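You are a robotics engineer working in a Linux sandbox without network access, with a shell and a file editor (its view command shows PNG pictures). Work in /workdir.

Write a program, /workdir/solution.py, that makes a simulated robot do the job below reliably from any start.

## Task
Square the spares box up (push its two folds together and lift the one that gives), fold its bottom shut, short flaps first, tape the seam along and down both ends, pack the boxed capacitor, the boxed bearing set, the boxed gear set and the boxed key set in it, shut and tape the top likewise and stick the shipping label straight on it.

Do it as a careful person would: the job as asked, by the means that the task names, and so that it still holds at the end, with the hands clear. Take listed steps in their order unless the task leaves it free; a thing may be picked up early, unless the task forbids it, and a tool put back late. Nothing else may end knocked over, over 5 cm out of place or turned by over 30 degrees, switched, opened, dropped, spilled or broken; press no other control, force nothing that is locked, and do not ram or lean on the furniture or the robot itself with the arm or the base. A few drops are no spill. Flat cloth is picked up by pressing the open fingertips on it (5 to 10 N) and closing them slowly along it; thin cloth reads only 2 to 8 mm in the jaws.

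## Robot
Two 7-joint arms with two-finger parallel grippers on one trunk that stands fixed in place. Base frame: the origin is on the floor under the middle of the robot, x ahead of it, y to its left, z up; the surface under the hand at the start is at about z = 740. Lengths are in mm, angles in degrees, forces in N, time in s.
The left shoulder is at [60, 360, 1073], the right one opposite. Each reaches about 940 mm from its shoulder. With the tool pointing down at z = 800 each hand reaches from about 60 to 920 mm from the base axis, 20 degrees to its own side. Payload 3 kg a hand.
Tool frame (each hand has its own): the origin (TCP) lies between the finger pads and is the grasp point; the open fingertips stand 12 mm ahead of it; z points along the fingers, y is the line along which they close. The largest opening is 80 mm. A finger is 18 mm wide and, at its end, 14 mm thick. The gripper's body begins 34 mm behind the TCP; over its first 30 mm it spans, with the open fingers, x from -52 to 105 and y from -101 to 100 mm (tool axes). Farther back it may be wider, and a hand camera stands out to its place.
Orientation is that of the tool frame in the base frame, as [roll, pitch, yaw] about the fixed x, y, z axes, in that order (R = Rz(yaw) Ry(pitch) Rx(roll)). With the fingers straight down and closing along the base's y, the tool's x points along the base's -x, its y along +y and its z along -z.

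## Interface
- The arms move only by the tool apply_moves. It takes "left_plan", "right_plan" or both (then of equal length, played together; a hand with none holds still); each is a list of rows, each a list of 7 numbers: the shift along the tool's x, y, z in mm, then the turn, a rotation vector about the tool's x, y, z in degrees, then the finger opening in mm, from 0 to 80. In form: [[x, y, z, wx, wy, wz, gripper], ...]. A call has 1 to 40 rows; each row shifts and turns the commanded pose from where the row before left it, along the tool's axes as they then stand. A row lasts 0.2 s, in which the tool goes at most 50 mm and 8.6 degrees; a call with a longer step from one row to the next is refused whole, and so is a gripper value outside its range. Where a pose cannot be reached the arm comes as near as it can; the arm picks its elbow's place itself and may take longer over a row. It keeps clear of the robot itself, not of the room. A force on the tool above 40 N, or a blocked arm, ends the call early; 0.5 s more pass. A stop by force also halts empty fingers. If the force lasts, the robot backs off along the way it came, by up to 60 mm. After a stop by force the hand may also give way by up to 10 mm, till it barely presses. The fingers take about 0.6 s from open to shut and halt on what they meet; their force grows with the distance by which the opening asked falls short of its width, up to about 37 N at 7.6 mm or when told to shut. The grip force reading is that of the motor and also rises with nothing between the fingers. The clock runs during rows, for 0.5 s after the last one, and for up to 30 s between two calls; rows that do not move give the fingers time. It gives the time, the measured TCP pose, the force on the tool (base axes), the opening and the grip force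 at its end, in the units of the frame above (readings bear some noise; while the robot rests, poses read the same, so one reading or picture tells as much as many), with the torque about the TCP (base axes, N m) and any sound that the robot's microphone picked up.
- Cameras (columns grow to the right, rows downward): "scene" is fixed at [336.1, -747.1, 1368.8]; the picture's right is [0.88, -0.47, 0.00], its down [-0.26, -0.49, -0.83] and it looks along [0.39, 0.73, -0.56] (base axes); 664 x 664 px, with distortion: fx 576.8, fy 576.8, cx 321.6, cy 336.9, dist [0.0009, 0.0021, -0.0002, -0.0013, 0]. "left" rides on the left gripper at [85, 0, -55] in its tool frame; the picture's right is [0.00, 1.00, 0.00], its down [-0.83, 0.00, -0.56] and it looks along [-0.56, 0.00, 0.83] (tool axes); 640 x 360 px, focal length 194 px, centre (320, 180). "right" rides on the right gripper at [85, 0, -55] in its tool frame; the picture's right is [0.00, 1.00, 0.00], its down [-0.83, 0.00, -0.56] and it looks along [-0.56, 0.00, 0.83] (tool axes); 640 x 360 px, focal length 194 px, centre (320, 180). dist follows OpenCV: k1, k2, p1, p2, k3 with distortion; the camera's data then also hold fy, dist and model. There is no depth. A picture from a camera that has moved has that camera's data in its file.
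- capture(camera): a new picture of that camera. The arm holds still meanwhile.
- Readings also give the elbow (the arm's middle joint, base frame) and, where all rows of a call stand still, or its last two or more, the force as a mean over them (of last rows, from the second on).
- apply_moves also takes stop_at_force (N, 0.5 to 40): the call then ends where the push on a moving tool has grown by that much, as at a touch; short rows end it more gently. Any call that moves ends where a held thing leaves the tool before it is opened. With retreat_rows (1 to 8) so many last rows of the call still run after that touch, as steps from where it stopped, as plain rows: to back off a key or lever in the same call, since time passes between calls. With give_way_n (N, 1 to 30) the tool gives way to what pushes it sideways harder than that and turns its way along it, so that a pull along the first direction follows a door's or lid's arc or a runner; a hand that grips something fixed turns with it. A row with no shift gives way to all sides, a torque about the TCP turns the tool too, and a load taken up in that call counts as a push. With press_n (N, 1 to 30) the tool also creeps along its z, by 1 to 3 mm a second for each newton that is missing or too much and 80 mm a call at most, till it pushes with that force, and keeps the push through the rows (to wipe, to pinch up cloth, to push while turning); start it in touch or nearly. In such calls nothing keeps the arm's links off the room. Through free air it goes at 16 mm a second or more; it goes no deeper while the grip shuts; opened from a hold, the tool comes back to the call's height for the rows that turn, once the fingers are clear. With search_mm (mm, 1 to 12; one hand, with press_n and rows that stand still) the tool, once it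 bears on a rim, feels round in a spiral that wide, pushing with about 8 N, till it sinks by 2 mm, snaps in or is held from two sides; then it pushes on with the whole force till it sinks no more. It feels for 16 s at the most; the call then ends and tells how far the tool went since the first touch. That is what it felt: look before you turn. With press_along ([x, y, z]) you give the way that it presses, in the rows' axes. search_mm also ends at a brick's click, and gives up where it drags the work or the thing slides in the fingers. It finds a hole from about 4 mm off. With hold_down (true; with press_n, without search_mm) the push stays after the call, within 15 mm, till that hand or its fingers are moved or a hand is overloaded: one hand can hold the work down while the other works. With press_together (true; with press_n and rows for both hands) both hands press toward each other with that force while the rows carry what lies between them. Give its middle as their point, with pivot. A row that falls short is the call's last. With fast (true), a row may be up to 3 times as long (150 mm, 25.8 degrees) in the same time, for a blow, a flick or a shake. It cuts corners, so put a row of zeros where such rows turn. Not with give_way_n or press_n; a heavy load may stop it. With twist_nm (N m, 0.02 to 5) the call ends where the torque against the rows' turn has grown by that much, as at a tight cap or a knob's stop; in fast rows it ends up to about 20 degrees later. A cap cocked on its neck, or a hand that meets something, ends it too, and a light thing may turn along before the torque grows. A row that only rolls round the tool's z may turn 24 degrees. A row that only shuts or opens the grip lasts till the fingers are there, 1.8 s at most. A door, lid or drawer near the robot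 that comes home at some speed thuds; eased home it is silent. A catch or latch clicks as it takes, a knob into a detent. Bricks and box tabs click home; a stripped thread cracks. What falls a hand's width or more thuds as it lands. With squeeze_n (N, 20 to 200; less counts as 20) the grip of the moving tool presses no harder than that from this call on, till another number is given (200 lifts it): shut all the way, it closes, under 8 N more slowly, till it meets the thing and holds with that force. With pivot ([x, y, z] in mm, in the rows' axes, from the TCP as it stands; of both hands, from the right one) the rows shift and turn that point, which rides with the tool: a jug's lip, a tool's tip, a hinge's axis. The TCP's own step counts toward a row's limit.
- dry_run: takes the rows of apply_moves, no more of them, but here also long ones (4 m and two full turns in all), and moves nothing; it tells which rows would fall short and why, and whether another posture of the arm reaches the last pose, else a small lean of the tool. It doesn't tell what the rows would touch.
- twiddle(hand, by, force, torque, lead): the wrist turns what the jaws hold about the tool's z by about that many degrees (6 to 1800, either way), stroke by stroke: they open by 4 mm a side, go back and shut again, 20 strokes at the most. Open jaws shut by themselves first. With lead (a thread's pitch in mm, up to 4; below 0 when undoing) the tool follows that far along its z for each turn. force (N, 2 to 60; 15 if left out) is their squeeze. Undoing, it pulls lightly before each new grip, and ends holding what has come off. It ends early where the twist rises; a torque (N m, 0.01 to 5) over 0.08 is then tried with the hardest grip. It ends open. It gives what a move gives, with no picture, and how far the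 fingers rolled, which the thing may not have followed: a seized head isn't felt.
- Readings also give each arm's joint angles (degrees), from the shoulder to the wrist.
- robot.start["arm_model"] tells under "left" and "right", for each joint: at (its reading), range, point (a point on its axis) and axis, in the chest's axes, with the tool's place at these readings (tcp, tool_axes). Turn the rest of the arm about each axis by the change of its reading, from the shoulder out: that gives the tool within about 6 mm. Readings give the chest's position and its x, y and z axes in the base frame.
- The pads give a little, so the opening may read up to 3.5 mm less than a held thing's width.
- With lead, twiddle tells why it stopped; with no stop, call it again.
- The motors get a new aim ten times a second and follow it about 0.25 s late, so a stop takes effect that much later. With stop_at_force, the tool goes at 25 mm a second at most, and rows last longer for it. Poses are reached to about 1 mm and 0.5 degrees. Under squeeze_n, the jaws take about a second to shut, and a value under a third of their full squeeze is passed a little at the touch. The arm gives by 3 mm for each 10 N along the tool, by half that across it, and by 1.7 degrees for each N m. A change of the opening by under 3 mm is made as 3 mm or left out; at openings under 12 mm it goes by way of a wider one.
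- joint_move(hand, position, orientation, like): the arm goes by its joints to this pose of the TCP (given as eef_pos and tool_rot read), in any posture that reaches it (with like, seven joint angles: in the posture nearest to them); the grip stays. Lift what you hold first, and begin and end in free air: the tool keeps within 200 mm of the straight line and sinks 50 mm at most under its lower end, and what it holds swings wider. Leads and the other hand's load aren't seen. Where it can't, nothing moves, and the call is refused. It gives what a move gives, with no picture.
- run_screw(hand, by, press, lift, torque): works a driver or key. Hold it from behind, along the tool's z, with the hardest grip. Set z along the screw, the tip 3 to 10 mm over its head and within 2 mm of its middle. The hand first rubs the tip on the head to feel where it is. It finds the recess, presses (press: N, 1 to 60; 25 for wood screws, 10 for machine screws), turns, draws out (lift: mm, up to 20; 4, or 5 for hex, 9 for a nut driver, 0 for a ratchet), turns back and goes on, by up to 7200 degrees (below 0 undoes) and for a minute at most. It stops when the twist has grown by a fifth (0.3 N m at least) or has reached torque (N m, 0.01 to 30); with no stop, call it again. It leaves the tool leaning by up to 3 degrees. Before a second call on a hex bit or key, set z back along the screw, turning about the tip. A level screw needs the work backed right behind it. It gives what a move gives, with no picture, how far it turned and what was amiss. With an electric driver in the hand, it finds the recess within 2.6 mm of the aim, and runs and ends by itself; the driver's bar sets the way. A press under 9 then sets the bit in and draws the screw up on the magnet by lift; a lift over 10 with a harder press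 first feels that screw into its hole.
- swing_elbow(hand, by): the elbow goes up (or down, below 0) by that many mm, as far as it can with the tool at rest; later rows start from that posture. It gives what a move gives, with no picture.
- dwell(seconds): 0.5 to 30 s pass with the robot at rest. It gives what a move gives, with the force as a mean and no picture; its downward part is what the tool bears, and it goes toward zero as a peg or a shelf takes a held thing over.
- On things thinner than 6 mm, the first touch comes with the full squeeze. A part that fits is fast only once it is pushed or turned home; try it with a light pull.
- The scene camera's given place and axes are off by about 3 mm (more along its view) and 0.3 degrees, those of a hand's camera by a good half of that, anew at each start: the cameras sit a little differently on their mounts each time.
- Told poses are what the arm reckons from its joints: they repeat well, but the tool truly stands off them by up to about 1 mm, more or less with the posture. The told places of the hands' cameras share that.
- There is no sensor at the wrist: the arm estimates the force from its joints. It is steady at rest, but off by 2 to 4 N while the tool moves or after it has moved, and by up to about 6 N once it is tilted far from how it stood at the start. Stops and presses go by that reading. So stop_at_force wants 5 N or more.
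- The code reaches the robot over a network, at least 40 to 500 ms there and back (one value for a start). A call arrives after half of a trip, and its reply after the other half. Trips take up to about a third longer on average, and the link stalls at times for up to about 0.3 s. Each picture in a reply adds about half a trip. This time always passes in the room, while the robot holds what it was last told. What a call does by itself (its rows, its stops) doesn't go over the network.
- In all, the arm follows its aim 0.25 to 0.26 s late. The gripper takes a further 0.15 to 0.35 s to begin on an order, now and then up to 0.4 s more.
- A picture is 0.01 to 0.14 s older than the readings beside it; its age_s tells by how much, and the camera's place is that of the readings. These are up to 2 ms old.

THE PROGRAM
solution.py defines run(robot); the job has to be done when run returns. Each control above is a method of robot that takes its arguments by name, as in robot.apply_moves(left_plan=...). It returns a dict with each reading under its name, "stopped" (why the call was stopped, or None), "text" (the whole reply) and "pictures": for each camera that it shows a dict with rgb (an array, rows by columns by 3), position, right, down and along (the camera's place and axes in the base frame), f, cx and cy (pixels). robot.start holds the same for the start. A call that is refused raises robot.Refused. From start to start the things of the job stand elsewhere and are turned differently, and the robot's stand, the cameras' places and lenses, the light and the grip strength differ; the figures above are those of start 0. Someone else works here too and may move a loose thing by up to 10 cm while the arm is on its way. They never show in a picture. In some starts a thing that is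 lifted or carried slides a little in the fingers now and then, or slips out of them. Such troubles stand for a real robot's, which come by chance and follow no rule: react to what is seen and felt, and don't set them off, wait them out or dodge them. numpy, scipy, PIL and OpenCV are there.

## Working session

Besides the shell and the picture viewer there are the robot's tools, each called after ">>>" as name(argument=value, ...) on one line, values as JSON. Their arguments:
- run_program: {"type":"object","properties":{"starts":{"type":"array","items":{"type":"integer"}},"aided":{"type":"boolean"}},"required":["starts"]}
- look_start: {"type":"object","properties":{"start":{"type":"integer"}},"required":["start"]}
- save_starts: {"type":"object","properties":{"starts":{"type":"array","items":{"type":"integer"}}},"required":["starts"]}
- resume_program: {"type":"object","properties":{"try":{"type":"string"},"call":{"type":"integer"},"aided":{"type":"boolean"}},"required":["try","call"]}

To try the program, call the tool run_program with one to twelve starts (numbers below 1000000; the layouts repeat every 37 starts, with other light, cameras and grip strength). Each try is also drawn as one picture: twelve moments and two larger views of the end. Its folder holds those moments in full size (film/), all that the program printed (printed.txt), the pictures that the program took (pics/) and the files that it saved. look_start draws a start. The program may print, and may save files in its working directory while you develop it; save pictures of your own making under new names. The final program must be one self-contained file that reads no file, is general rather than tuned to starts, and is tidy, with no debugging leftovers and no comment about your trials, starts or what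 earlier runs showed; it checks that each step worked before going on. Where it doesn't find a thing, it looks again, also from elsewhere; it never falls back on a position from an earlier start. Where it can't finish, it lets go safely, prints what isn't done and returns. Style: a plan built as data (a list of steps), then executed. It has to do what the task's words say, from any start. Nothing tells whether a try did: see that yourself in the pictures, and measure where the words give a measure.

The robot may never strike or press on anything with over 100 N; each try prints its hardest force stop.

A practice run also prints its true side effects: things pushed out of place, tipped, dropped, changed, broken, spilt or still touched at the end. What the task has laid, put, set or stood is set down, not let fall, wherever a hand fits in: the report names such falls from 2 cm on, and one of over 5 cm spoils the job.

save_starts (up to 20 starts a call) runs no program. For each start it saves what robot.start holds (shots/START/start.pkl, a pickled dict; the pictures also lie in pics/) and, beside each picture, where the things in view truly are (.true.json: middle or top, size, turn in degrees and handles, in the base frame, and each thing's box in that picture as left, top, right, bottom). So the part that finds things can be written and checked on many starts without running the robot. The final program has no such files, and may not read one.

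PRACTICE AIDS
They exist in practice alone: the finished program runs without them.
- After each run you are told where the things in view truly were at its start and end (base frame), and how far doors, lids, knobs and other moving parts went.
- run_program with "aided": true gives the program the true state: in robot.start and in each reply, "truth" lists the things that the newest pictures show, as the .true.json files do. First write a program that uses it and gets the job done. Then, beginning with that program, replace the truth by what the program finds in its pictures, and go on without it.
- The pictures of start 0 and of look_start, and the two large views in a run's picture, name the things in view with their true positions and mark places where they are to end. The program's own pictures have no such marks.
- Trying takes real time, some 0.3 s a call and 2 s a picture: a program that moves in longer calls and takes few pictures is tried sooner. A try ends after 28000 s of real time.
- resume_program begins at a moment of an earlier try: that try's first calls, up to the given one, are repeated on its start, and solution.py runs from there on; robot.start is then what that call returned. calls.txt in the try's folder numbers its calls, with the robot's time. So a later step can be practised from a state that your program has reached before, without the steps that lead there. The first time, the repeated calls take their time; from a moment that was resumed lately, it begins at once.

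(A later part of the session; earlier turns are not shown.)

>>> run_program(starts=[184,185,186,187,188,189,190,191,192,193,194,195])

```text
start 184: the program ran to its end; ended at 981 s after 445 calls; force stops 0; side effects: none; picture: runs/096_start184/film.png
truly, at the start (base frame, mm): spares box middle [596.0, -120.0, 742.0], turned -100.0 degrees; boxed capacitor middle [811.0, 274.0, 767.0], turned 154.0 degrees; spares box inside top [552.0, -112.0, 818.0], turned -100.0 degrees; boxed bearing set middle [719.0, 318.0, 766.0], turned 160.0 degrees; boxed gear set middle [768.0, 178.0, 769.0], turned 149.0 degrees; boxed key set middle [673.0, 213.0, 765.0], turned 166.0 degrees; shipping label middle [869.0, -324.0, 815.0], turned -113.0 degrees; spares box back top flap middle [658.0, -283.0, 751.0], turned to 0.0 degrees (shut 90.0, open 0.0); spares box back wall middle [570.0, -267.0, 751.0], turned to 178.0 degrees (shut 90.0, open 0.0); spares box right top flap middle [648.0, -316.0, 744.0], turned to -0.0 degrees (shut 90.0, open 0.0); picking board middle [744.0, 243.0, 746.0], turned 157.0 degrees; spares box right wall middle [564.0, -302.0, 744.0], turned to 2.0 degrees (shut 90.0, open 0.0); spares box back bottom flap middle [483.0, -252.0, 751.0], turned to 0.0 degrees (shut 90.0, open 0.0); spares box front top flap middle [683.0, -135.0, 742.0], turned to 0.0 degrees (shut 90.0, open 0.0); spares box right bottom flap middle [481.0, -288.0, 744.0], turned to -0.0 degrees (shut 90.0, open 0.0); spares box left top flap middle [686.0, -100.0, 748.0], turned to 0.0 degrees (shut 90.0, open 0.0)
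truly, at the end (base frame, mm): spares box middle [577.0, -90.0, 792.0], turned 178.0 degrees; shipping label middle [581.0, -45.0, 845.0], turned -92.0 degrees; spares box front top flap middle [578.0, -52.0, 843.0], turned to 90.0 degrees (shut 90.0, open 0.0); spares box back top flap middle [580.0, 25.0, 843.0], turned to 90.0 degrees (shut 90.0, open 0.0); spares box right top flap middle [506.0, -11.0, 839.0], turned to 89.7 degrees (shut 90.0, open 0.0); spares box left top flap middle [653.0, -16.0, 839.0], turned to 89.7 degrees (shut 90.0, open 0.0); spares box back wall middle [581.0, 63.0, 792.0], turned to 90.1 degrees (shut 90.0, open 0.0); spares box right wall middle [467.0, -10.0, 792.0], turned to 89.9 degrees (shut 90.0, open 0.0); spares box left wall middle [691.0, -17.0, 792.0], turned to 89.9 degrees (shut 90.0, open 0.0); picking board middle [744.0, 243.0, 746.0], turned 157.0 degrees
truly, parts that move: spares box back top flap turns from 90 (shut) to 0 (open) degrees: 0 at the start, -60.6 to 90.1 on the way, 90 at the end; spares box back wall turns from 90 (shut) to 0 (open) degrees: 178 at the start, 45.6 to 178 on the way, 90.1 at the end; spares box right top flap turns from 90 (shut) to 0 (open) degrees: -0 at the start, -0.6 to 113.5 on the way, 89.7 at the end; spares box right wall turns from 90 (shut) to 0 (open) degrees: 2 at the start, 2 to 134.4 on the way, 89.9 at the end; spares box back bottom flap turns from 90 (shut) to 0 (open) degrees: 0 at the start, -10.4 to 90.3 on the way, 90 at the end; spares box front top flap turns from 90 (shut) to 0 (open) degrees: 0 at the start, -60.8 to 90.3 on the way, 90 at the end; spares box right bottom flap turns from 90 (shut) to 0 (open) degrees: -0 at the start, -1.2 to 114.7 on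 the way, 89.7 at the end; spares box left top flap turns from 90 (shut) to 0 (open) degrees: 0 at the start, 0 to 115.6 on the way, 89.7 at the end
tape the bottom: the right hand stopped (stopped in row 7 (right hand): the held thing left the tool; the commanded pose is now the measured one)
The box is packed, taped and labelled.

start 185: the program ran to its end; ended at 1078 s after 472 calls; force stops 0; side effects: none; picture: runs/096_start185/film.png
truly, at the start (base frame, mm): spares box middle [595.0, -113.0, 742.0], turned 119.0 degrees; boxed capacitor middle [606.0, 237.0, 767.0], turned -20.0 degrees; spares box inside top [634.0, -92.0, 818.0], turned 119.0 degrees; boxed bearing set middle [702.0, 201.0, 766.0], turned -15.0 degrees; boxed gear set middle [640.0, 336.0, 769.0], turned -25.0 degrees; boxed key set middle [739.0, 310.0, 765.0], turned -9.0 degrees; shipping label middle [811.0, -333.0, 815.0], turned -80.0 degrees; spares box back bottom flap middle [601.0, 61.0, 751.0], turned to 0.0 degrees (shut 90.0, open 0.0); spares box right wall middle [506.0, 49.0, 744.0], turned to 2.0 degrees (shut 90.0, open 0.0); picking board middle [671.0, 274.0, 746.0], turned -18.0 degrees; spares box back wall middle [523.0, 18.0, 751.0], turned to 178.0 degrees (shut 90.0, open 0.0); spares box left top flap middle [537.0, -185.0, 748.0], turned to 0.0 degrees (shut 90.0, open 0.0); spares box front top flap middle [517.0, -156.0, 742.0], turned to 0.0 degrees (shut 90.0, open 0.0); spares box left wall middle [612.0, -144.0, 748.0], turned to 2.0 degrees (shut 90.0, open 0.0); spares box back top flap middle [445.0, -24.0, 751.0], turned to 0.0 degrees (shut 90.0, open 0.0); spares box left bottom flap middle [686.0, -103.0, 748.0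], turned to 0.0 degrees (shut 90.0, open 0.0)
truly, at the end (base frame, mm): spares box middle [605.0, -89.0, 792.0], turned 177.0 degrees; shipping label middle [609.0, -43.0, 845.0], turned -93.0 degrees; spares box front top flap middle [607.0, -51.0, 843.0], turned to 90.0 degrees (shut 90.0, open 0.0); spares box back top flap middle [611.0, 26.0, 843.0], turned to 90.0 degrees (shut 90.0, open 0.0); spares box right top flap middle [536.0, -8.0, 839.0], turned to 89.7 degrees (shut 90.0, open 0.0); spares box left top flap middle [683.0, -17.0, 839.0], turned to 89.7 degrees (shut 90.0, open 0.0); spares box back wall middle [614.0, 65.0, 792.0], turned to 90.3 degrees (shut 90.0, open 0.0); spares box right wall middle [498.0, -6.0, 792.0], turned to 89.7 degrees (shut 90.0, open 0.0); spares box left wall middle [721.0, -19.0, 792.0], turned to 89.7 degrees (shut 90.0, open 0.0); picking board middle [671.0, 274.0, 746.0], turned -18.0 degrees
truly, parts that move: spares box back bottom flap turns from 90 (shut) to 0 (open) degrees: 0 at the start, -7.8 to 90.2 on the way, 90 at the end; spares box right wall turns from 90 (shut) to 0 (open) degrees: 2 at the start, 2 to 133.5 on the way, 89.7 at the end; spares box back wall turns from 90 (shut) to 0 (open) degrees: 178 at the start, 46.5 to 178 on the way, 90.3 at the end; spares box left top flap turns from 90 (shut) to 0 (open) degrees: 0 at the start, 0 to 115.6 on the way, 89.7 at the end; spares box front top flap turns from 90 (shut) to 0 (open) degrees: 0 at the start, -61.1 to 90.3 on the way, 90 at the end; spares box left wall turns from 90 (shut) to 0 (open) degrees: 2 at the start, 2 to 133.5 on the way, 89.7 at the end; spares box back top flap turns from 90 (shut) to 0 (open) degrees: 0 at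 the start, -61 to 90.1 on the way, 90 at the end; spares box left bottom flap turns from 90 (shut) to 0 (open) degrees: 0 at the start, -3.7 to 114.5 on the way, 89.7 at the end
pack the bearing set: the hand met the bearing set instead of taking it
The box is packed, taped and labelled.

start 186: the program ran to its end; ended at 1796 s after 682 calls; force stops 1, the hardest at 40 N; side effects: none; picture: runs/096_start186/film.png
truly, at the start (base frame, mm): spares box middle [675.0, 30.0, 742.0], turned -90.0 degrees; boxed capacitor middle [818.0, 405.0, 767.0], turned -174.0 degrees; spares box inside top [630.0, 30.0, 818.0], turned -90.0 degrees; boxed bearing set middle [716.0, 395.0, 766.0], turned -169.0 degrees; boxed gear set middle [832.0, 301.0, 769.0], turned -179.0 degrees; boxed key set middle [732.0, 281.0, 765.0], turned -162.0 degrees; shipping label middle [899.0, -195.0, 815.0], turned -90.0 degrees; spares box back wall middle [675.0, -120.0, 751.0], turned to 178.0 degrees (shut 90.0, open 0.0); spares box back bottom flap middle [586.0, -120.0, 751.0], turned to 0.0 degrees (shut 90.0, open 0.0); spares box back top flap middle [764.0, -120.0, 751.0], turned to 0.0 degrees (shut 90.0, open 0.0); red tape gun middle [686.0, -339.0, 769.0], turned 0.0 degrees; spares box front bottom flap middle [586.0, 30.0, 742.0], turned to 0.0 degrees (shut 90.0, open 0.0); spares box left wall middle [675.0, 65.0, 748.0], turned to 2.0 degrees (shut 90.0, open 0.0); spares box front top flap middle [764.0, 30.0, 742.0], turned to 0.0 degrees (shut 90.0, open 0.0); label feeder middle [925.0, -195.0, 777.0], turned -90.0 degrees; spares box left bottom flap middle [590.0, 65.0, 748.0], turned to 0.0 degrees (shut 90.0, open 0.0)
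truly, at the end (base frame, mm): spares box middle [613.0, -23.0, 792.0], turned -179.0 degrees; shipping label middle [612.0, 22.0, 845.0], turned -90.0 degrees; spares box back top flap middle [611.0, 93.0, 843.0], turned to 90.2 degrees (shut 90.0, open 0.0); spares box front top flap middle [612.0, 15.0, 843.0], turned to 90.3 degrees (shut 90.0, open 0.0); spares box right top flap middle [538.0, 53.0, 839.0], turned to 90.0 degrees (shut 90.0, open 0.0); spares box left top flap middle [685.0, 55.0, 839.0], turned to 90.0 degrees (shut 90.0, open 0.0); spares box back wall middle [611.0, 131.0, 792.0], turned to 90.1 degrees (shut 90.0, open 0.0); spares box right wall middle [500.0, 53.0, 792.0], turned to 89.9 degrees (shut 90.0, open 0.0); spares box left wall middle [723.0, 55.0, 792.0], turned to 89.9 degrees (shut 90.0, open 0.0); spares box back bottom flap middle [611.0, 93.0, 742.0], turned to 90.0 degrees (shut 90.0, open 0.0); picking board middle [777.0, 343.0, 746.0], turned -171.0 degrees
truly, parts that move: spares box back wall turns from 90 (shut) to 0 (open) degrees: 178 at the start, 46.1 to 178 on the way, 90.1 at the end; spares box back bottom flap turns from 90 (shut) to 0 (open) degrees: 0 at the start, -10.1 to 90.3 on the way, 90 at the end; spares box back top flap turns from 90 (shut) to 0 (open) degrees: 0 at the start, -61.5 to 90.3 on the way, 90.2 at the end; spares box front bottom flap turns from 90 (shut) to 0 (open) degrees: 0 at the start, -0.4 to 90.3 on the way, 90 at the end; spares box left wall turns from 90 (shut) to 0 (open) degrees: 2 at the start, 2 to 133.9 on the way, 89.9 at the end; spares box front top flap turns from 90 (shut) to 0 (open) degrees: 0 at the start, -61.1 to 90.3 on the way, 90.3 at the end; spares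 box left bottom flap turns from 90 (shut) to 0 (open) degrees: 0 at the start, -2.2 to 115.1 on the way, 89.7 at the end; spares box left top flap turns from 90 (shut) to 0 (open) degrees: 0 at the start, 0 to 114.7 on the way, 90 at the end
tape the top: the right hand stopped (stopped in row 4 (right hand): the held thing left the tool; the commanded pose is now the measured one)
tape the top: the tape gun does not come to lie on its side
peel the label off: the right hand stopped (stopped in row 3 (right hand): the force on the tool passed its limit at 40 N (the readings are from after the stop); the commanded pose is now the measured one)
The box is packed, taped and labelled.

start 187: the program ran to its end; ended at 1137 s after 448 calls; force stops 0; side effects: none; picture: runs/096_start187/film.png
truly, at the start (base frame, mm): spares box middle [658.0, -131.0, 742.0], turned -93.0 degrees; boxed capacitor middle [580.0, 218.0, 767.0], turned -48.0 degrees; spares box inside top [613.0, -129.0, 818.0], turned -93.0 degrees; boxed bearing set middle [649.0, 143.0, 766.0], turned -42.0 degrees; boxed gear set middle [655.0, 291.0, 769.0], turned -52.0 degrees; boxed key set middle [731.0, 223.0, 765.0], turned -36.0 degrees; shipping label middle [886.0, -376.0, 815.0], turned -103.0 degrees; spares box back bottom flap middle [562.0, -276.0, 751.0], turned to 0.0 degrees (shut 90.0, open 0.0); spares box back wall middle [651.0, -281.0, 751.0], turned to 178.0 degrees (shut 90.0, open 0.0); spares box right bottom flap middle [564.0, -312.0, 744.0], turned to -0.0 degrees (shut 90.0, open 0.0); spares box front bottom flap middle [569.0, -127.0, 742.0], turned to 0.0 degrees (shut 90.0, open 0.0); spares box right wall middle [649.0, -316.0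, 744.0], turned to 2.0 degrees (shut 90.0, open 0.0); spares box left bottom flap middle [575.0, -92.0, 748.0], turned to 0.0 degrees (shut 90.0, open 0.0); spares box left wall middle [660.0, -96.0, 748.0], turned to 2.0 degrees (shut 90.0, open 0.0); spares box back top flap middle [739.0, -285.0, 751.0], turned to 0.0 degrees (shut 90.0, open 0.0); picking board middle [654.0, 222.0, 746.0], turned -45.0 degrees
truly, at the end (base frame, mm): spares box middle [610.0, -149.0, 792.0], turned -177.0 degrees; shipping label middle [603.0, -104.0, 845.0], turned -86.0 degrees; spares box front top flap middle [607.0, -110.0, 843.0], turned to 90.0 degrees (shut 90.0, open 0.0); spares box back top flap middle [602.0, -33.0, 843.0], turned to 90.0 degrees (shut 90.0, open 0.0); spares box right top flap middle [531.0, -76.0, 839.0], turned to 89.7 degrees (shut 90.0, open 0.0); spares box left top flap middle [678.0, -68.0, 839.0], turned to 89.7 degrees (shut 90.0, open 0.0); spares box back wall middle [599.0, 5.0, 792.0], turned to 90.4 degrees (shut 90.0, open 0.0); spares box right wall middle [493.0, -79.0, 792.0], turned to 89.6 degrees (shut 90.0, open 0.0); picking board middle [654.0, 222.0, 746.0], turned -45.0 degrees
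truly, parts that move: spares box back bottom flap turns from 90 (shut) to 0 (open) degrees: 0 at the start, -10.6 to 90.1 on the way, 90 at the end; spares box back wall turns from 90 (shut) to 0 (open) degrees: 178 at the start, 45.8 to 178 on the way, 90.4 at the end; spares box right bottom flap turns from 90 (shut) to 0 (open) degrees: -0 at the start, -1.9 to 115 on the way, 89.7 at the end; spares box front bottom flap turns from 90 (shut) to 0 (open) degrees: 0 at the start, -0.5 to 90.3 on the way, 90 at the end; spares box right wall turns from 90 (shut) to 0 (open) degrees: 2 at the start, 2 to 134.2 on the way, 89.6 at the end; spares box left bottom flap turns from 90 (shut) to 0 (open) degrees: 0 at the start, -1.9 to 114.5 on the way, 89.7 at the end; spares box left wall turns from 90 (shut) to 0 (open) degrees: 2 at the start, 2 to 134.2 on the way, 89.6 at the end; spares box back top flap turns from 90 (shut) to 0 (open) degrees: 0 at the start, -60.9 to 90 on the way, 90 at the end
The box is packed, taped and labelled.

start 188: the program ran to its end; ended at 1368 s after 543 calls; force stops 0; side effects: none; picture: runs/096_start188/film.png
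truly, at the start (base frame, mm): spares box middle [630.0, -22.0, 742.0], turned -76.0 degrees; boxed capacitor middle [620.0, 260.0, 767.0], turned -27.0 degrees; spares box inside top [586.0, -33.0, 818.0], turned -76.0 degrees; boxed bearing set middle [711.0, 214.0, 766.0], turned -22.0 degrees; boxed gear set middle [665.0, 355.0, 769.0], turned -32.0 degrees; boxed key set middle [760.0, 318.0, 765.0], turned -15.0 degrees; shipping label middle [811.0, -331.0, 815.0], turned -53.0 degrees; spares box back bottom flap middle [580.0, -189.0, 751.0], turned to 0.0 degrees (shut 90.0, open 0.0); spares box back wall middle [666.0, -168.0, 751.0], turned to 178.0 degrees (shut 90.0, open 0.0); spares box front bottom flap middle [544.0, -44.0, 742.0], turned to 0.0 degrees (shut 90.0, open 0.0); spares box right bottom flap middle [593.0, -222.0, 744.0], turned to -0.0 degrees (shut 90.0, open 0.0); spares box left bottom flap middle [539.0, -9.0, 748.0], turned to 0.0 degrees (shut 90.0, open 0.0); spares box right wall middle [675.0, -202.0, 744.0], turned to 2.0 degrees (shut 90.0, open 0.0); spares box left wall middle [621.0, 12.0, 748.0], turned to 2.0 degrees (shut 90.0, open 0.0); spares box back top flap middle [752.0, -146.0, 751.0], turned to 0.0 degrees (shut 90.0, open 0.0); spares box right top flap middle [757.0, -181.0, 744.0], turned to -0.0 degrees (shut 90.0, open 0.0)
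truly, at the end (base frame, mm): spares box middle [593.0, -84.0, 792.0], turned 178.0 degrees; shipping label middle [597.0, -39.0, 845.0], turned -92.0 degrees; spares box front top flap middle [594.0, -46.0, 843.0], turned to 90.0 degrees (shut 90.0, open 0.0); spares box back top flap middle [594.0, 32.0, 843.0], turned to 90.0 degrees (shut 90.0, open 0.0); spares box right top flap middle [521.0, -4.0, 839.0], turned to 89.7 degrees (shut 90.0, open 0.0); spares box left top flap middle [668.0, -10.0, 839.0], turned to 89.7 degrees (shut 90.0, open 0.0); spares box back wall middle [595.0, 70.0, 792.0], turned to 91.0 degrees (shut 90.0, open 0.0); spares box right wall middle [483.0, -4.0, 792.0], turned to 89.0 degrees (shut 90.0, open 0.0); spares box left wall middle [706.0, -10.0, 792.0], turned to 89.0 degrees (shut 90.0, open 0.0); picking board middle [688.0, 290.0, 746.0], turned -24.0 degrees
truly, parts that move: spares box back bottom flap turns from 90 (shut) to 0 (open) degrees: 0 at the start, -9.2 to 90.1 on the way, 90 at the end; spares box back wall turns from 90 (shut) to 0 (open) degrees: 178 at the start, 46.2 to 178 on the way, 91 at the end; spares box front bottom flap turns from 90 (shut) to 0 (open) degrees: 0 at the start, -0.4 to 90.3 on the way, 90 at the end; spares box right bottom flap turns from 90 (shut) to 0 (open) degrees: -0 at the start, -1.4 to 115.3 on the way, 89.7 at the end; spares box left bottom flap turns from 90 (shut) to 0 (open) degrees: 0 at the start, -3.8 to 114.6 on the way, 89.7 at the end; spares box right wall turns from 90 (shut) to 0 (open) degrees: 2 at the start, 2 to 133.8 on the way, 89 at the end; spares box left wall turns from 90 (shut) to 0 (open) degrees: 2 at the start, 2 to 133.8 on the way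, 89 at the end; spares box back top flap turns from 90 (shut) to 0 (open) degrees: 0 at the start, -61.3 to 90.1 on the way, 90 at the end
push the box open: the flat box does not follow the hands
pack the capacitor: the hand missed the capacitor
The box is packed, taped and labelled.

start 189: the program ran to its end; ended at 1179 s after 531 calls; force stops 0; side effects: none; picture: runs/096_start189/film.png
truly, at the start (base frame, mm): spares box middle [537.0, 22.0, 742.0], turned -87.0 degrees; boxed capacitor middle [654.0, 286.0, 767.0], turned 37.0 degrees; spares box inside top [492.0, 19.0, 818.0], turned -87.0 degrees; boxed bearing set middle [736.0, 347.0, 766.0], turned 42.0 degrees; boxed gear set middle [589.0, 368.0, 769.0], turned 32.0 degrees; boxed key set middle [665.0, 437.0, 765.0], turned 48.0 degrees; shipping label middle [817.0, -300.0, 815.0], turned -72.0 degrees; spares box back wall middle [545.0, -128.0, 751.0], turned to 178.0 degrees (shut 90.0, open 0.0); spares box back bottom flap middle [456.0, -133.0, 751.0], turned to 0.0 degrees (shut 90.0, open 0.0); spares box back top flap middle [633.0, -123.0, 751.0], turned to 0.0 degrees (shut 90.0, open 0.0); spares box front bottom flap middle [448.0, 17.0, 742.0], turned to 0.0 degrees (shut 90.0, open 0.0); spares box left wall middle [535.0, 57.0, 748.0], turned to 2.0 degrees (shut 90.0, open 0.0); spares box front top flap middle [626.0, 26.0, 742.0], turned to 0.0 degrees (shut 90.0, open 0.0); spares box left bottom flap middle [450.0, 52.0, 748.0], turned to 0.0 degrees (shut 90.0, open 0.0); spares box left top flap middle [620.0, 61.0, 748.0], turned to 0.0 degrees (shut 90.0, open 0.0); picking board middle [658.0, 360.0, 746.0], turned 40.0 degrees
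truly, at the end (base frame, mm): spares box middle [590.0, -23.0, 792.0], turned 179.0 degrees; shipping label middle [593.0, 22.0, 845.0], turned -91.0 degrees; spares box back top flap middle [591.0, 92.0, 843.0], turned to 90.2 degrees (shut 90.0, open 0.0); spares box front top flap middle [591.0, 15.0, 843.0], turned to 90.2 degrees (shut 90.0, open 0.0); spares box right top flap middle [517.0, 55.0, 839.0], turned to 89.9 degrees (shut 90.0, open 0.0); spares box left top flap middle [664.0, 52.0, 839.0], turned to 89.9 degrees (shut 90.0, open 0.0); spares box back wall middle [591.0, 130.0, 792.0], turned to 90.5 degrees (shut 90.0, open 0.0); spares box right wall middle [479.0, 55.0, 792.0], turned to 89.5 degrees (shut 90.0, open 0.0); spares box left wall middle [702.0, 52.0, 792.0], turned to 89.5 degrees (shut 90.0, open 0.0); picking board middle [658.0, 360.0, 746.0], turned 40.0 degrees
truly, parts that move: spares box back wall turns from 90 (shut) to 0 (open) degrees: 178 at the start, 46.3 to 178 on the way, 90.5 at the end; spares box back bottom flap turns from 90 (shut) to 0 (open) degrees: 0 at the start, -9.8 to 90.3 on the way, 90 at the end; spares box back top flap turns from 90 (shut) to 0 (open) degrees: 0 at the start, -61.2 to 90.3 on the way, 90.2 at the end; spares box front bottom flap turns from 90 (shut) to 0 (open) degrees: 0 at the start, -0.3 to 90.3 on the way, 90 at the end; spares box left wall turns from 90 (shut) to 0 (open) degrees: 2 at the start, 2 to 133.7 on the way, 89.5 at the end; spares box front top flap turns from 90 (shut) to 0 (open) degrees: 0 at the start, -61.3 to 90.3 on the way, 90.2 at the end; spares box left bottom flap turns from 90 (shut) to 0 (open) degrees: 0 at the start, -2.3 to 115.2 on the way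, 89.7 at the end; spares box left top flap turns from 90 (shut) to 0 (open) degrees: 0 at the start, -1.4 to 115.3 on the way, 89.9 at the end
tape the bottom: the right hand stopped (stopped in row 4 (right hand): the held thing left the tool; the commanded pose is now the measured one)
pack the capacitor: the left hand stopped (stopped in row 9 (left hand): the held thing left the tool; the commanded pose is now the measured one)
pack the gear set: the hand missed the gear set
The box is packed, taped and labelled.

start 190: the program ran to its end; ended at 1092 s after 444 calls; force stops 0; side effects: none; picture: runs/096_start190/film.png
truly, at the start (base frame, mm): spares box middle [550.0, -41.0, 742.0], turned -116.0 degrees; boxed capacitor middle [643.0, 406.0, 767.0], turned -102.0 degrees; spares box inside top [510.0, -21.0, 818.0], turned -116.0 degrees; boxed bearing set middle [622.0, 306.0, 766.0], turned -96.0 degrees; boxed gear set middle [747.0, 388.0, 769.0], turned -107.0 degrees; boxed key set middle [735.0, 286.0, 765.0], turned -90.0 degrees; shipping label middle [736.0, -181.0, 815.0], turned -103.0 degrees; spares box back top flap middle [563.0, -215.0, 751.0], turned to 0.0 degrees (shut 90.0, open 0.0); spares box back wall middle [483.0, -175.0, 751.0], turned to 178.0 degrees (shut 90.0, open 0.0); spares box right top flap middle [544.0, -244.0, 744.0], turned to -0.0 degrees (shut 90.0, open 0.0); spares box right wall middle [468.0, -207.0, 744.0], turned to 2.0 degrees (shut 90.0, open 0.0); spares box front top flap middle [630.0, -80.0, 742.0], turned to 0.0 degrees (shut 90.0, open 0.0); spares box back bottom flap middle [404.0, -136.0, 751.0], turned to 0.0 degrees (shut 90.0, open 0.0); spares box left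 top flap middle [642.0, -47.0, 748.0], turned to 0.0 degrees (shut 90.0, open 0.0); spares box right bottom flap middle [392.0, -169.0, 744.0], turned to -0.0 degrees (shut 90.0, open 0.0); spares box left wall middle [566.0, -9.0, 748.0], turned to 2.0 degrees (shut 90.0, open 0.0)
truly, at the end (base frame, mm): spares box middle [608.0, 10.0, 792.0], turned -180.0 degrees; shipping label middle [604.0, 55.0, 845.0], turned -90.0 degrees; spares box front top flap middle [607.0, 49.0, 843.0], turned to 90.1 degrees (shut 90.0, open 0.0); spares box back top flap middle [604.0, 126.0, 843.0], turned to 90.0 degrees (shut 90.0, open 0.0); spares box right top flap middle [532.0, 87.0, 839.0], turned to 89.8 degrees (shut 90.0, open 0.0); spares box left top flap middle [679.0, 87.0, 839.0], turned to 89.8 degrees (shut 90.0, open 0.0); spares box back wall middle [603.0, 164.0, 792.0], turned to 91.2 degrees (shut 90.0, open 0.0); spares box right wall middle [494.0, 86.0, 792.0], turned to 88.8 degrees (shut 90.0, open 0.0); spares box left wall middle [717.0, 88.0, 792.0], turned to 88.8 degrees (shut 90.0, open 0.0); picking board middle [690.0, 348.0, 746.0], turned -99.0 degrees; label feeder middle [761.0, -187.0, 777.0], turned -103.0 degrees
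truly, parts that move: spares box back top flap turns from 90 (shut) to 0 (open) degrees: 0 at the start, -61.3 to 90.1 on the way, 90 at the end; spares box back wall turns from 90 (shut) to 0 (open) degrees: 178 at the start, 45.4 to 178 on the way, 91.2 at the end; spares box right top flap turns from 90 (shut) to 0 (open) degrees: -0 at the start, -1 to 114.6 on the way, 89.8 at the end; spares box right wall turns from 90 (shut) to 0 (open) degrees: 2 at the start, 2 to 134.6 on the way, 88.8 at the end; spares box front top flap turns from 90 (shut) to 0 (open) degrees: 0 at the start, -60.5 to 90.3 on the way, 90.1 at the end; spares box back bottom flap turns from 90 (shut) to 0 (open) degrees: 0 at the start, -8.9 to 90.3 on the way, 90 at the end; spares box left top flap turns from 90 (shut) to 0 (open) degrees: 0 at the start, -0.1 to 115.6 on the way, 89.8 at the end; spares box right bottom flap turns from 90 (shut) to 0 (open) degrees: -0 at the start, -0.8 to 114.7 on the way, 89.7 at the end
The box is packed, taped and labelled.

start 191: the program ran to its end; ended at 1082 s after 446 calls; force stops 0; side effects: none; picture: runs/096_start191/film.png
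truly, at the start (base frame, mm): spares box middle [674.0, -85.0, 742.0], turned -104.0 degrees; boxed capacitor middle [772.0, 351.0, 767.0], turned 178.0 degrees; spares box inside top [631.0, -74.0, 818.0], turned -104.0 degrees; boxed bearing set middle [669.0, 354.0, 766.0], turned -176.0 degrees; boxed gear set middle [771.0, 246.0, 769.0], turned 173.0 degrees; boxed key set middle [670.0, 239.0, 765.0], turned -170.0 degrees; shipping label middle [903.0, -286.0, 815.0], turned -81.0 degrees; spares box back bottom flap middle [551.0, -208.0, 751.0], turned to 0.0 degrees (shut 90.0, open 0.0); spares box back wall middle [637.0, -230.0, 751.0], turned to 178.0 degrees (shut 90.0, open 0.0); spares box back top flap middle [723.0, -252.0, 751.0], turned to 0.0 degrees (shut 90.0, open 0.0); spares box front bottom flap middle [588.0, -63.0, 742.0], turned to 0.0 degrees (shut 90.0, open 0.0); spares box left bottom flap middle [601.0, -30.0, 748.0], turned to 0.0 degrees (shut 90.0, open 0.0); spares box left wall middle [683.0, -51.0, 748.0], turned to 2.0 degrees (shut 90.0, open 0.0); spares box front top flap middle [760.0, -107.0, 742.0], turned to 0.0 degrees (shut 90.0, open 0.0); spares box left top flap middle [765.0, -72.0, 748.0], turned to 0.0 degrees (shut 90.0, open 0.0); red tape gun middle [722.0, -460.0, 769.0], turned 6.0 degrees
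truly, at the end (base frame, mm): spares box middle [614.0, -103.0, 792.0], turned -176.0 degrees; shipping label middle [613.0, -58.0, 845.0], turned -86.0 degrees; spares box front top flap middle [611.0, -65.0, 843.0], turned to 90.1 degrees (shut 90.0, open 0.0); spares box back top flap middle [606.0, 13.0, 843.0], turned to 90.0 degrees (shut 90.0, open 0.0); spares box right top flap middle [535.0, -31.0, 839.0], turned to 89.8 degrees (shut 90.0, open 0.0); spares box left top flap middle [682.0, -21.0, 839.0], turned to 89.8 degrees (shut 90.0, open 0.0); spares box back wall middle [604.0, 51.0, 792.0], turned to 90.1 degrees (shut 90.0, open 0.0); spares box right wall middle [497.0, -33.0, 792.0], turned to 89.9 degrees (shut 90.0, open 0.0); spares box left wall middle [720.0, -19.0, 792.0], turned to 89.9 degrees (shut 90.0, open 0.0); spares box back bottom flap middle [606.0, 13.0, 742.0], turned to 90.0 degrees (shut 90.0, open 0.0); picking board middle [723.0, 295.0, 746.0], turned -179.0 degrees
truly, parts that move: spares box back bottom flap turns from 90 (shut) to 0 (open) degrees: 0 at the start, -9.7 to 90.1 on the way, 90 at the end; spares box back wall turns from 90 (shut) to 0 (open) degrees: 178 at the start, 46 to 178 on the way, 90.1 at the end; spares box back top flap turns from 90 (shut) to 0 (open) degrees: 0 at the start, -60.3 to 90.1 on the way, 90 at the end; spares box front bottom flap turns from 90 (shut) to 0 (open) degrees: 0 at the start, -0.5 to 90.3 on the way, 90 at the end; spares box left bottom flap turns from 90 (shut) to 0 (open) degrees: 0 at the start, -1.9 to 114.2 on the way, 89.7 at the end; spares box left wall turns from 90 (shut) to 0 (open) degrees: 2 at the start, 2 to 134 on the way, 89.9 at the end; spares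 box front top flap turns from 90 (shut) to 0 (open) degrees: 0 at the start, -60.9 to 90.3 on the way, 90.1 at the end; spares box left top flap turns from 90 (shut) to 0 (open) degrees: 0 at the start, 0 to 116.4 on the way, 89.8 at the end
The box is packed, taped and labelled.

start 192: the program ran to its end; ended at 1158 s after 498 calls; force stops 0; side effects: none; picture: runs/096_start192/film.png
truly, at the start (base frame, mm): spares box middle [684.0, 41.0, 742.0], turned -93.0 degrees; boxed capacitor middle [787.0, 278.0, 767.0], turned 44.0 degrees; spares box inside top [639.0, 44.0, 818.0], turned -93.0 degrees; boxed bearing set middle [861.0, 348.0, 766.0], turned 49.0 degrees; boxed gear set middle [712.0, 351.0, 769.0], turned 39.0 degrees; boxed key set middle [779.0, 429.0, 765.0], turned 55.0 degrees; shipping label middle [912.0, -171.0, 815.0], turned -116.0 degrees; spares box back bottom flap middle [586.0, -103.0, 751.0], turned to 0.0 degrees (shut 90.0, open 0.0); spares box back wall middle [675.0, -108.0, 751.0], turned to 178.0 degrees (shut 90.0, open 0.0); spares box front bottom flap middle [595.0, 47.0, 742.0], turned to 0.0 degrees (shut 90.0, open 0.0); spares box left bottom flap middle [601.0, 82.0, 748.0], turned to 0.0 degrees (shut 90.0, open 0.0); spares box back top flap middle [763.0, -114.0, 751.0], turned to 0.0 degrees (shut 90.0, open 0.0); spares box left wall middle [686.0, 76.0, 748.0], turned to 2.0 degrees (shut 90.0, open 0.0); picking board middle [781.0, 352.0, 746.0], turned 47.0 degrees; spares box front top flap middle [773.0, 36.0, 742.0], turned to 0.0 degrees (shut 90.0, open 0.0); spares box left top flap middle [771.0, 71.0, 748.0], turned to 0.0 degrees (shut 90.0, open 0.0)
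truly, at the end (base frame, mm): spares box middle [601.0, 31.0, 792.0], turned 175.0 degrees; shipping label middle [603.0, 78.0, 845.0], turned -96.0 degrees; spares box front top flap middle [605.0, 69.0, 843.0], turned to 90.3 degrees (shut 90.0, open 0.0); spares box back top flap middle [610.0, 146.0, 843.0], turned to 90.2 degrees (shut 90.0, open 0.0); spares box right top flap middle [534.0, 115.0, 839.0], turned to 90.0 degrees (shut 90.0, open 0.0); spares box left top flap middle [681.0, 101.0, 839.0], turned to 90.0 degrees (shut 90.0, open 0.0); spares box back wall middle [613.0, 184.0, 792.0], turned to 90.9 degrees (shut 90.0, open 0.0); spares box right wall middle [496.0, 118.0, 792.0], turned to 89.1 degrees (shut 90.0, open 0.0); spares box left wall middle [719.0, 98.0, 792.0], turned to 89.1 degrees (shut 90.0, open 0.0); spares box back bottom flap middle [610.0, 146.0, 742.0], turned to 90.0 degrees (shut 90.0, open 0.0); picking board middle [781.0, 352.0, 746.0], turned 47.0 degrees
truly, parts that move: spares box back bottom flap turns from 90 (shut) to 0 (open) degrees: 0 at the start, -9.1 to 90.3 on the way, 90 at the end; spares box back wall turns from 90 (shut) to 0 (open) degrees: 178 at the start, 45.3 to 178 on the way, 90.9 at the end; spares box front bottom flap turns from 90 (shut) to 0 (open) degrees: 0 at the start, -0.6 to 90.3 on the way, 90 at the end; spares box left bottom flap turns from 90 (shut) to 0 (open) degrees: 0 at the start, -2.2 to 114.5 on the way, 89.7 at the end; spares box back top flap turns from 90 (shut) to 0 (open) degrees: 0 at the start, -60.8 to 90.3 on the way, 90.2 at the end; spares box left wall turns from 90 (shut) to 0 (open) degrees: 2 at the start, 2 to 134.6 on the way, 89.1 at the end;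 spares box front top flap turns from 90 (shut) to 0 (open) degrees: 0 at the start, -60.8 to 90.3 on the way, 90.3 at the end; spares box left top flap turns from 90 (shut) to 0 (open) degrees: 0 at the start, 0 to 115.3 on the way, 90 at the end
pack the bearing set: the left hand stopped (stopped in row 4 (left hand): the held thing left the tool; the commanded pose is now the measured one)
pack the key set: the left hand stopped (stopped in row 5 (left hand): the held thing left the tool; the commanded pose is now the measured one)
The box is packed, taped and labelled.

start 193: the program ran to its end; ended at 1023 s after 451 calls; force stops 0; side effects: none; picture: runs/096_start193/film.png
truly, at the start (base frame, mm): spares box middle [531.0, 21.0, 742.0], turned 9.0 degrees; boxed capacitor middle [698.0, 417.0, 767.0], turned -157.0 degrees; spares box inside top [538.0, -23.0, 818.0], turned 9.0 degrees; boxed bearing set middle [604.0, 377.0, 766.0], turned -152.0 degrees; boxed gear set middle [742.0, 322.0, 769.0], turned -162.0 degrees; boxed key set middle [652.0, 273.0, 765.0], turned -145.0 degrees; shipping label middle [790.0, -232.0, 815.0], turned -105.0 degrees; spares box left bottom flap middle [509.0, -69.0, 748.0], turned to 0.0 degrees (shut 90.0, open 0.0); spares box front bottom flap middle [545.0, -67.0, 742.0], turned to 0.0 degrees (shut 90.0, open 0.0); spares box back bottom flap middle [693.0, -45.0, 751.0], turned to 0.0 degrees (shut 90.0, open 0.0); spares box left wall middle [497.0, 15.0, 748.0], turned to 2.0 degrees (shut 90.0, open 0.0); spares box right bottom flap middle [727.0, -36.0, 744.0], turned to -0.0 degrees (shut 90.0, open 0.0); picking board middle [677.0, 346.0, 746.0], turned -154.0 degrees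; spares box left top flap middle [484.0, 99.0, 748.0], turned to 0.0 degrees (shut 90.0, open 0.0); spares box front top flap middle [518.0, 109.0, 742.0], turned to 0.0 degrees (shut 90.0, open 0.0); label feeder middle [815.0, -238.0, 777.0], turned -105.0 degrees
truly, at the end (base frame, mm): spares box middle [588.0, -10.0, 792.0], turned 176.0 degrees; shipping label middle [590.0, 35.0, 845.0], turned -94.0 degrees; spares box front top flap middle [590.0, 28.0, 843.0], turned to 90.3 degrees (shut 90.0, open 0.0); spares box back top flap middle [589.0, 105.0, 843.0], turned to 90.3 degrees (shut 90.0, open 0.0); spares box right top flap middle [516.0, 73.0, 839.0], turned to 90.0 degrees (shut 90.0, open 0.0); spares box left top flap middle [663.0, 61.0, 839.0], turned to 90.0 degrees (shut 90.0, open 0.0); spares box back wall middle [592.0, 144.0, 792.0], turned to 92.2 degrees (shut 90.0, open 0.0); spares box right wall middle [478.0, 74.0, 792.0], turned to 87.8 degrees (shut 90.0, open 0.0); spares box left wall middle [701.0, 60.0, 792.0], turned to 87.8 degrees (shut 90.0, open 0.0); spares box front bottom flap middle [590.0, 28.0, 742.0], turned to 90.0 degrees (shut 90.0, open 0.0); picking board middle [677.0, 346.0, 746.0], turned -154.0 degrees
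truly, parts that move: spares box left bottom flap turns from 90 (shut) to 0 (open) degrees: 0 at the start, -3.8 to 114.6 on the way, 89.7 at the end; spares box front bottom flap turns from 90 (shut) to 0 (open) degrees: 0 at the start, -0.5 to 90.3 on the way, 90 at the end; spares box back bottom flap turns from 90 (shut) to 0 (open) degrees: 0 at the start, -10.2 to 90.3 on the way, 90 at the end; spares box left wall turns from 90 (shut) to 0 (open) degrees: 2 at the start, 2 to 134.2 on the way, 87.8 at the end; spares box right bottom flap turns from 90 (shut) to 0 (open) degrees: -0 at the start, -0.2 to 114.7 on the way, 89.7 at the end; spares box left top flap turns from 90 (shut) to 0 (open) degrees: 0 at the start, -1.4 to 115.3 on the way, 90 at the end; spares box front top flap turns from 90 (shut) to 0 (open) degrees: 0 at the start, -61.1 to 90.3 on the way, 90.3 at the end; spares box back top flap turns from 90 (shut) to 0 (open) degrees: 0 at the start, -60.9 to 90.3 on the way, 90.3 at the end
The box is packed, taped and labelled.

start 194: the program ran to its end; ended at 1032 s after 453 calls; force stops 2, the hardest at 63 N; side effects: none; picture: runs/096_start194/film.png
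truly, at the start (base frame, mm): spares box middle [630.0, -75.0, 742.0], turned -87.0 degrees; boxed capacitor middle [834.0, 227.0, 767.0], turned 135.0 degrees; spares box inside top [585.0, -78.0, 818.0], turned -87.0 degrees; boxed bearing set middle [761.0, 298.0, 766.0], turned 141.0 degrees; boxed gear set middle [762.0, 150.0, 769.0], turned 131.0 degrees; boxed key set middle [683.0, 214.0, 765.0], turned 147.0 degrees; shipping label middle [853.0, -293.0, 815.0], turned -75.0 degrees; spares box back wall middle [638.0, -225.0, 751.0], turned to 178.0 degrees (shut 90.0, open 0.0); spares box back bottom flap middle [549.0, -230.0, 751.0], turned to 0.0 degrees (shut 90.0, open 0.0); spares box right wall middle [640.0, -260.0, 744.0], turned to 2.0 degrees (shut 90.0, open 0.0); spares box right bottom flap middle [555.0, -265.0, 744.0], turned to -0.0 degrees (shut 90.0, open 0.0); picking board middle [760.0, 219.0, 746.0], turned 138.0 degrees; spares box back top flap middle [727.0, -220.0, 751.0], turned to 0.0 degrees (shut 90.0, open 0.0); spares box right top flap middle [725.0, -256.0, 744.0], turned to -0.0 degrees (shut 90.0, open 0.0); red tape gun middle [628.0, -474.0, 769.0], turned 3.0 degrees; spares box front bottom flap middle [541.0, -80.0, 742.0], turned to 0.0 degrees (shut 90.0, open 0.0)
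truly, at the end (base frame, mm): spares box middle [609.0, -141.0, 792.0], turned 180.0 degrees; shipping label middle [606.0, -95.0, 845.0], turned -90.0 degrees; spares box front top flap middle [609.0, -103.0, 843.0], turned to 90.2 degrees (shut 90.0, open 0.0); spares box back top flap middle [604.0, -25.0, 843.0], turned to 90.2 degrees (shut 90.0, open 0.0); spares box right top flap middle [533.0, -62.0, 839.0], turned to 89.9 degrees (shut 90.0, open 0.0); spares box left top flap middle [680.0, -66.0, 839.0], turned to 89.9 degrees (shut 90.0, open 0.0); spares box back wall middle [604.0, 13.0, 792.0], turned to 92.2 degrees (shut 90.0, open 0.0); spares box right wall middle [495.0, -63.0, 792.0], turned to 87.8 degrees (shut 90.0, open 0.0); spares box left wall middle [718.0, -65.0, 792.0], turned to 87.8 degrees (shut 90.0, open 0.0); picking board middle [760.0, 219.0, 746.0], turned 138.0 degrees; red tape gun middle [628.0, -467.0, 769.0], turned 3.0 degrees
truly, parts that move: spares box back wall turns from 90 (shut) to 0 (open) degrees: 178 at the start, 46.1 to 178 on the way, 92.2 at the end; spares box back bottom flap turns from 90 (shut) to 0 (open) degrees: 0 at the start, -8.7 to 90.3 on the way, 90 at the end; spares box right wall turns from 90 (shut) to 0 (open) degrees: 2 at the start, 2 to 133.9 on the way, 87.8 at the end; spares box right bottom flap turns from 90 (shut) to 0 (open) degrees: -0 at the start, -1.8 to 114.5 on the way, 89.7 at the end; spares box back top flap turns from 90 (shut) to 0 (open) degrees: 0 at the start, -60.9 to 90.3 on the way, 90.2 at the end; spares box right top flap turns from 90 (shut) to 0 (open) degrees: -0 at the start, -1.5 to 114.2 on the way, 89.9 at the end; spares box front bottom flap turns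 from 90 (shut) to 0 (open) degrees: 0 at the start, -0.9 to 90.3 on the way, 90 at the end; spares box left wall turns from 90 (shut) to 0 (open) degrees: 2 at the start, 2 to 133.9 on the way, 87.8 at the end
tape the bottom: the right hand stopped (stopped in row 7 (right hand): the force on the tool passed its limit at 40 N (the readings are from after the stop); the commanded pose is now the measured one)
The box is packed, taped and labelled.

start 195: the program ran to its end; ended at 1023 s after 440 calls; force stops 0; side effects: none; picture: runs/096_start195/film.png
truly, at the start (base frame, mm): spares box middle [638.0, -17.0, 742.0], turned -97.0 degrees; boxed capacitor middle [794.0, 269.0, 767.0], turned 67.0 degrees; spares box inside top [593.0, -11.0, 818.0], turned -97.0 degrees; boxed bearing set middle [833.0, 363.0, 766.0], turned 73.0 degrees; boxed gear set middle [696.0, 307.0, 769.0], turned 62.0 degrees; boxed key set middle [726.0, 405.0, 765.0], turned 79.0 degrees; shipping label middle [932.0, -270.0, 815.0], turned -76.0 degrees; spares box back bottom flap middle [531.0, -154.0, 751.0], turned to 0.0 degrees (shut 90.0, open 0.0); spares box right bottom flap middle [530.0, -190.0, 744.0], turned to -0.0 degrees (shut 90.0, open 0.0); spares box back wall middle [619.0, -166.0, 751.0], turned to 178.0 degrees (shut 90.0, open 0.0); spares box front bottom flap middle [549.0, -6.0, 742.0], turned to 0.0 degrees (shut 90.0, open 0.0); spares box right wall middle [614.0, -201.0, 744.0], turned to 2.0 degrees (shut 90.0, open 0.0); spares box left bottom flap middle [558.0, 29.0, 748.0], turned to 0.0 degrees (shut 90.0, open 0.0); spares box left wall middle [642.0, 18.0, 748.0], turned to 2.0 degrees (shut 90.0, open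 0.0); picking board middle [759.0, 335.0, 746.0], turned 70.0 degrees; spares box back top flap middle [707.0, -177.0, 751.0], turned to 0.0 degrees (shut 90.0, open 0.0)
truly, at the end (base frame, mm): spares box middle [616.0, -86.0, 792.0], turned 178.0 degrees; shipping label middle [613.0, -41.0, 845.0], turned -92.0 degrees; spares box back top flap middle [620.0, 29.0, 843.0], turned to 90.2 degrees (shut 90.0, open 0.0); spares box front top flap middle [617.0, -48.0, 843.0], turned to 90.2 degrees (shut 90.0, open 0.0); spares box right top flap middle [545.0, -7.0, 839.0], turned to 89.9 degrees (shut 90.0, open 0.0); spares box left top flap middle [692.0, -12.0, 839.0], turned to 89.9 degrees (shut 90.0, open 0.0); spares box back wall middle [621.0, 67.0, 792.0], turned to 90.2 degrees (shut 90.0, open 0.0); spares box right wall middle [507.0, -5.0, 792.0], turned to 89.8 degrees (shut 90.0, open 0.0); spares box left wall middle [730.0, -13.0, 792.0], turned to 89.8 degrees (shut 90.0, open 0.0)
truly, parts that move: spares box back bottom flap turns from 90 (shut) to 0 (open) degrees: 0 at the start, -4.1 to 90.3 on the way, 90 at the end; spares box right bottom flap turns from 90 (shut) to 0 (open) degrees: -0 at the start, -1.7 to 114.5 on the way, 89.7 at the end; spares box back wall turns from 90 (shut) to 0 (open) degrees: 178 at the start, 46.1 to 178 on the way, 90.2 at the end; spares box front bottom flap turns from 90 (shut) to 0 (open) degrees: 0 at the start, -0.4 to 90.3 on the way, 90 at the end; spares box right wall turns from 90 (shut) to 0 (open) degrees: 2 at the start, 2 to 133.9 on the way, 89.8 at the end; spares box left bottom flap turns from 90 (shut) to 0 (open) degrees: 0 at the start, -2.2 to 114.4 on the way, 89.7 at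 the end; spares box left wall turns from 90 (shut) to 0 (open) degrees: 2 at the start, 2 to 133.9 on the way, 89.8 at the end; spares box back top flap turns from 90 (shut) to 0 (open) degrees: 0 at the start, -60.9 to 90.3 on the way, 90.2 at the end
The box is packed, taped and labelled.
```

```bash
cd /workdir && md5sum solution.py && python3 dev/verify.py 096 && cp v/a.png v/verify096.png && cat dev/ends.py | head -30; grep -n -i "stop\|force" runs/096_start194/calls.txt | grep -vi "stop_at_force" | head -20; head -5 runs/096_start194/calls.txt
```

```text
cbffd395ceb5364a0f218875ba46c820  solution.py
import sys; sys.path.insert(0,'/workdir/dev'); from vis import *
# ends.py run... : unrolled end walls + lid of every is_taped picture
rows=[]
for run in sys.argv[1:]:
    S=[x for x in shots(run) if 'is_taped' in x[5] and 'views_of' not in x[5]]; row=[]
    for n,c,P,v,T,l in S:
        t=T['spares box']; up=t['centre'][2]<820; cor=T.get('left wall',{}).get('now',90)
        b=Frame(*t['centre'][:2],t['yaw']).moved(76.75*cos(cor),(-1 if up else 1)*76.75*sin(cor)).facing(0); lid=t['centre'][2]-740+52.5
        e=-SIDE[c]; line=[(e*a,lid) for a in np.arange(40,113.5,.5)]+[(e*113.5,lid-d) for d in np.arange(0,105,.5)]
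        g=b.place([[(a,y,z) for y in np.arange(-50,50,.5)] for a,z in line])
        im=cv2.remap(P['rgb'],v.pixels(g).astype(np.float32),None,cv2.INTER_CUBIC); im=np.clip(im*(150/np.percentile(im[150:],80)),0,255).astype(np.uint8)
        for d in range(0,101,10): cv2.line(im,(0,147+2*d),(20 if d%50 else 40,147+2*d),(255,255,255),1)
        cv2.putText(im,f'{run[-7:]} {n}',(2,14),0,.45,(255,255,255)); row.append(im)
    rows+=row
while len(rows)%8 and len(rows)>8: rows.append(rows[0]*0)
cv2.imwrite('/workdir/v/a.png',np.vstack([np.hstack(rows[i:i+8]) for i in range(0,len(rows),8)])[...,::-1])
1 1.1 s apply_moves
2 2.9 s joint_move
3 5.0 s apply_moves
4 5.1 s capture
5 5.4 s capture
```

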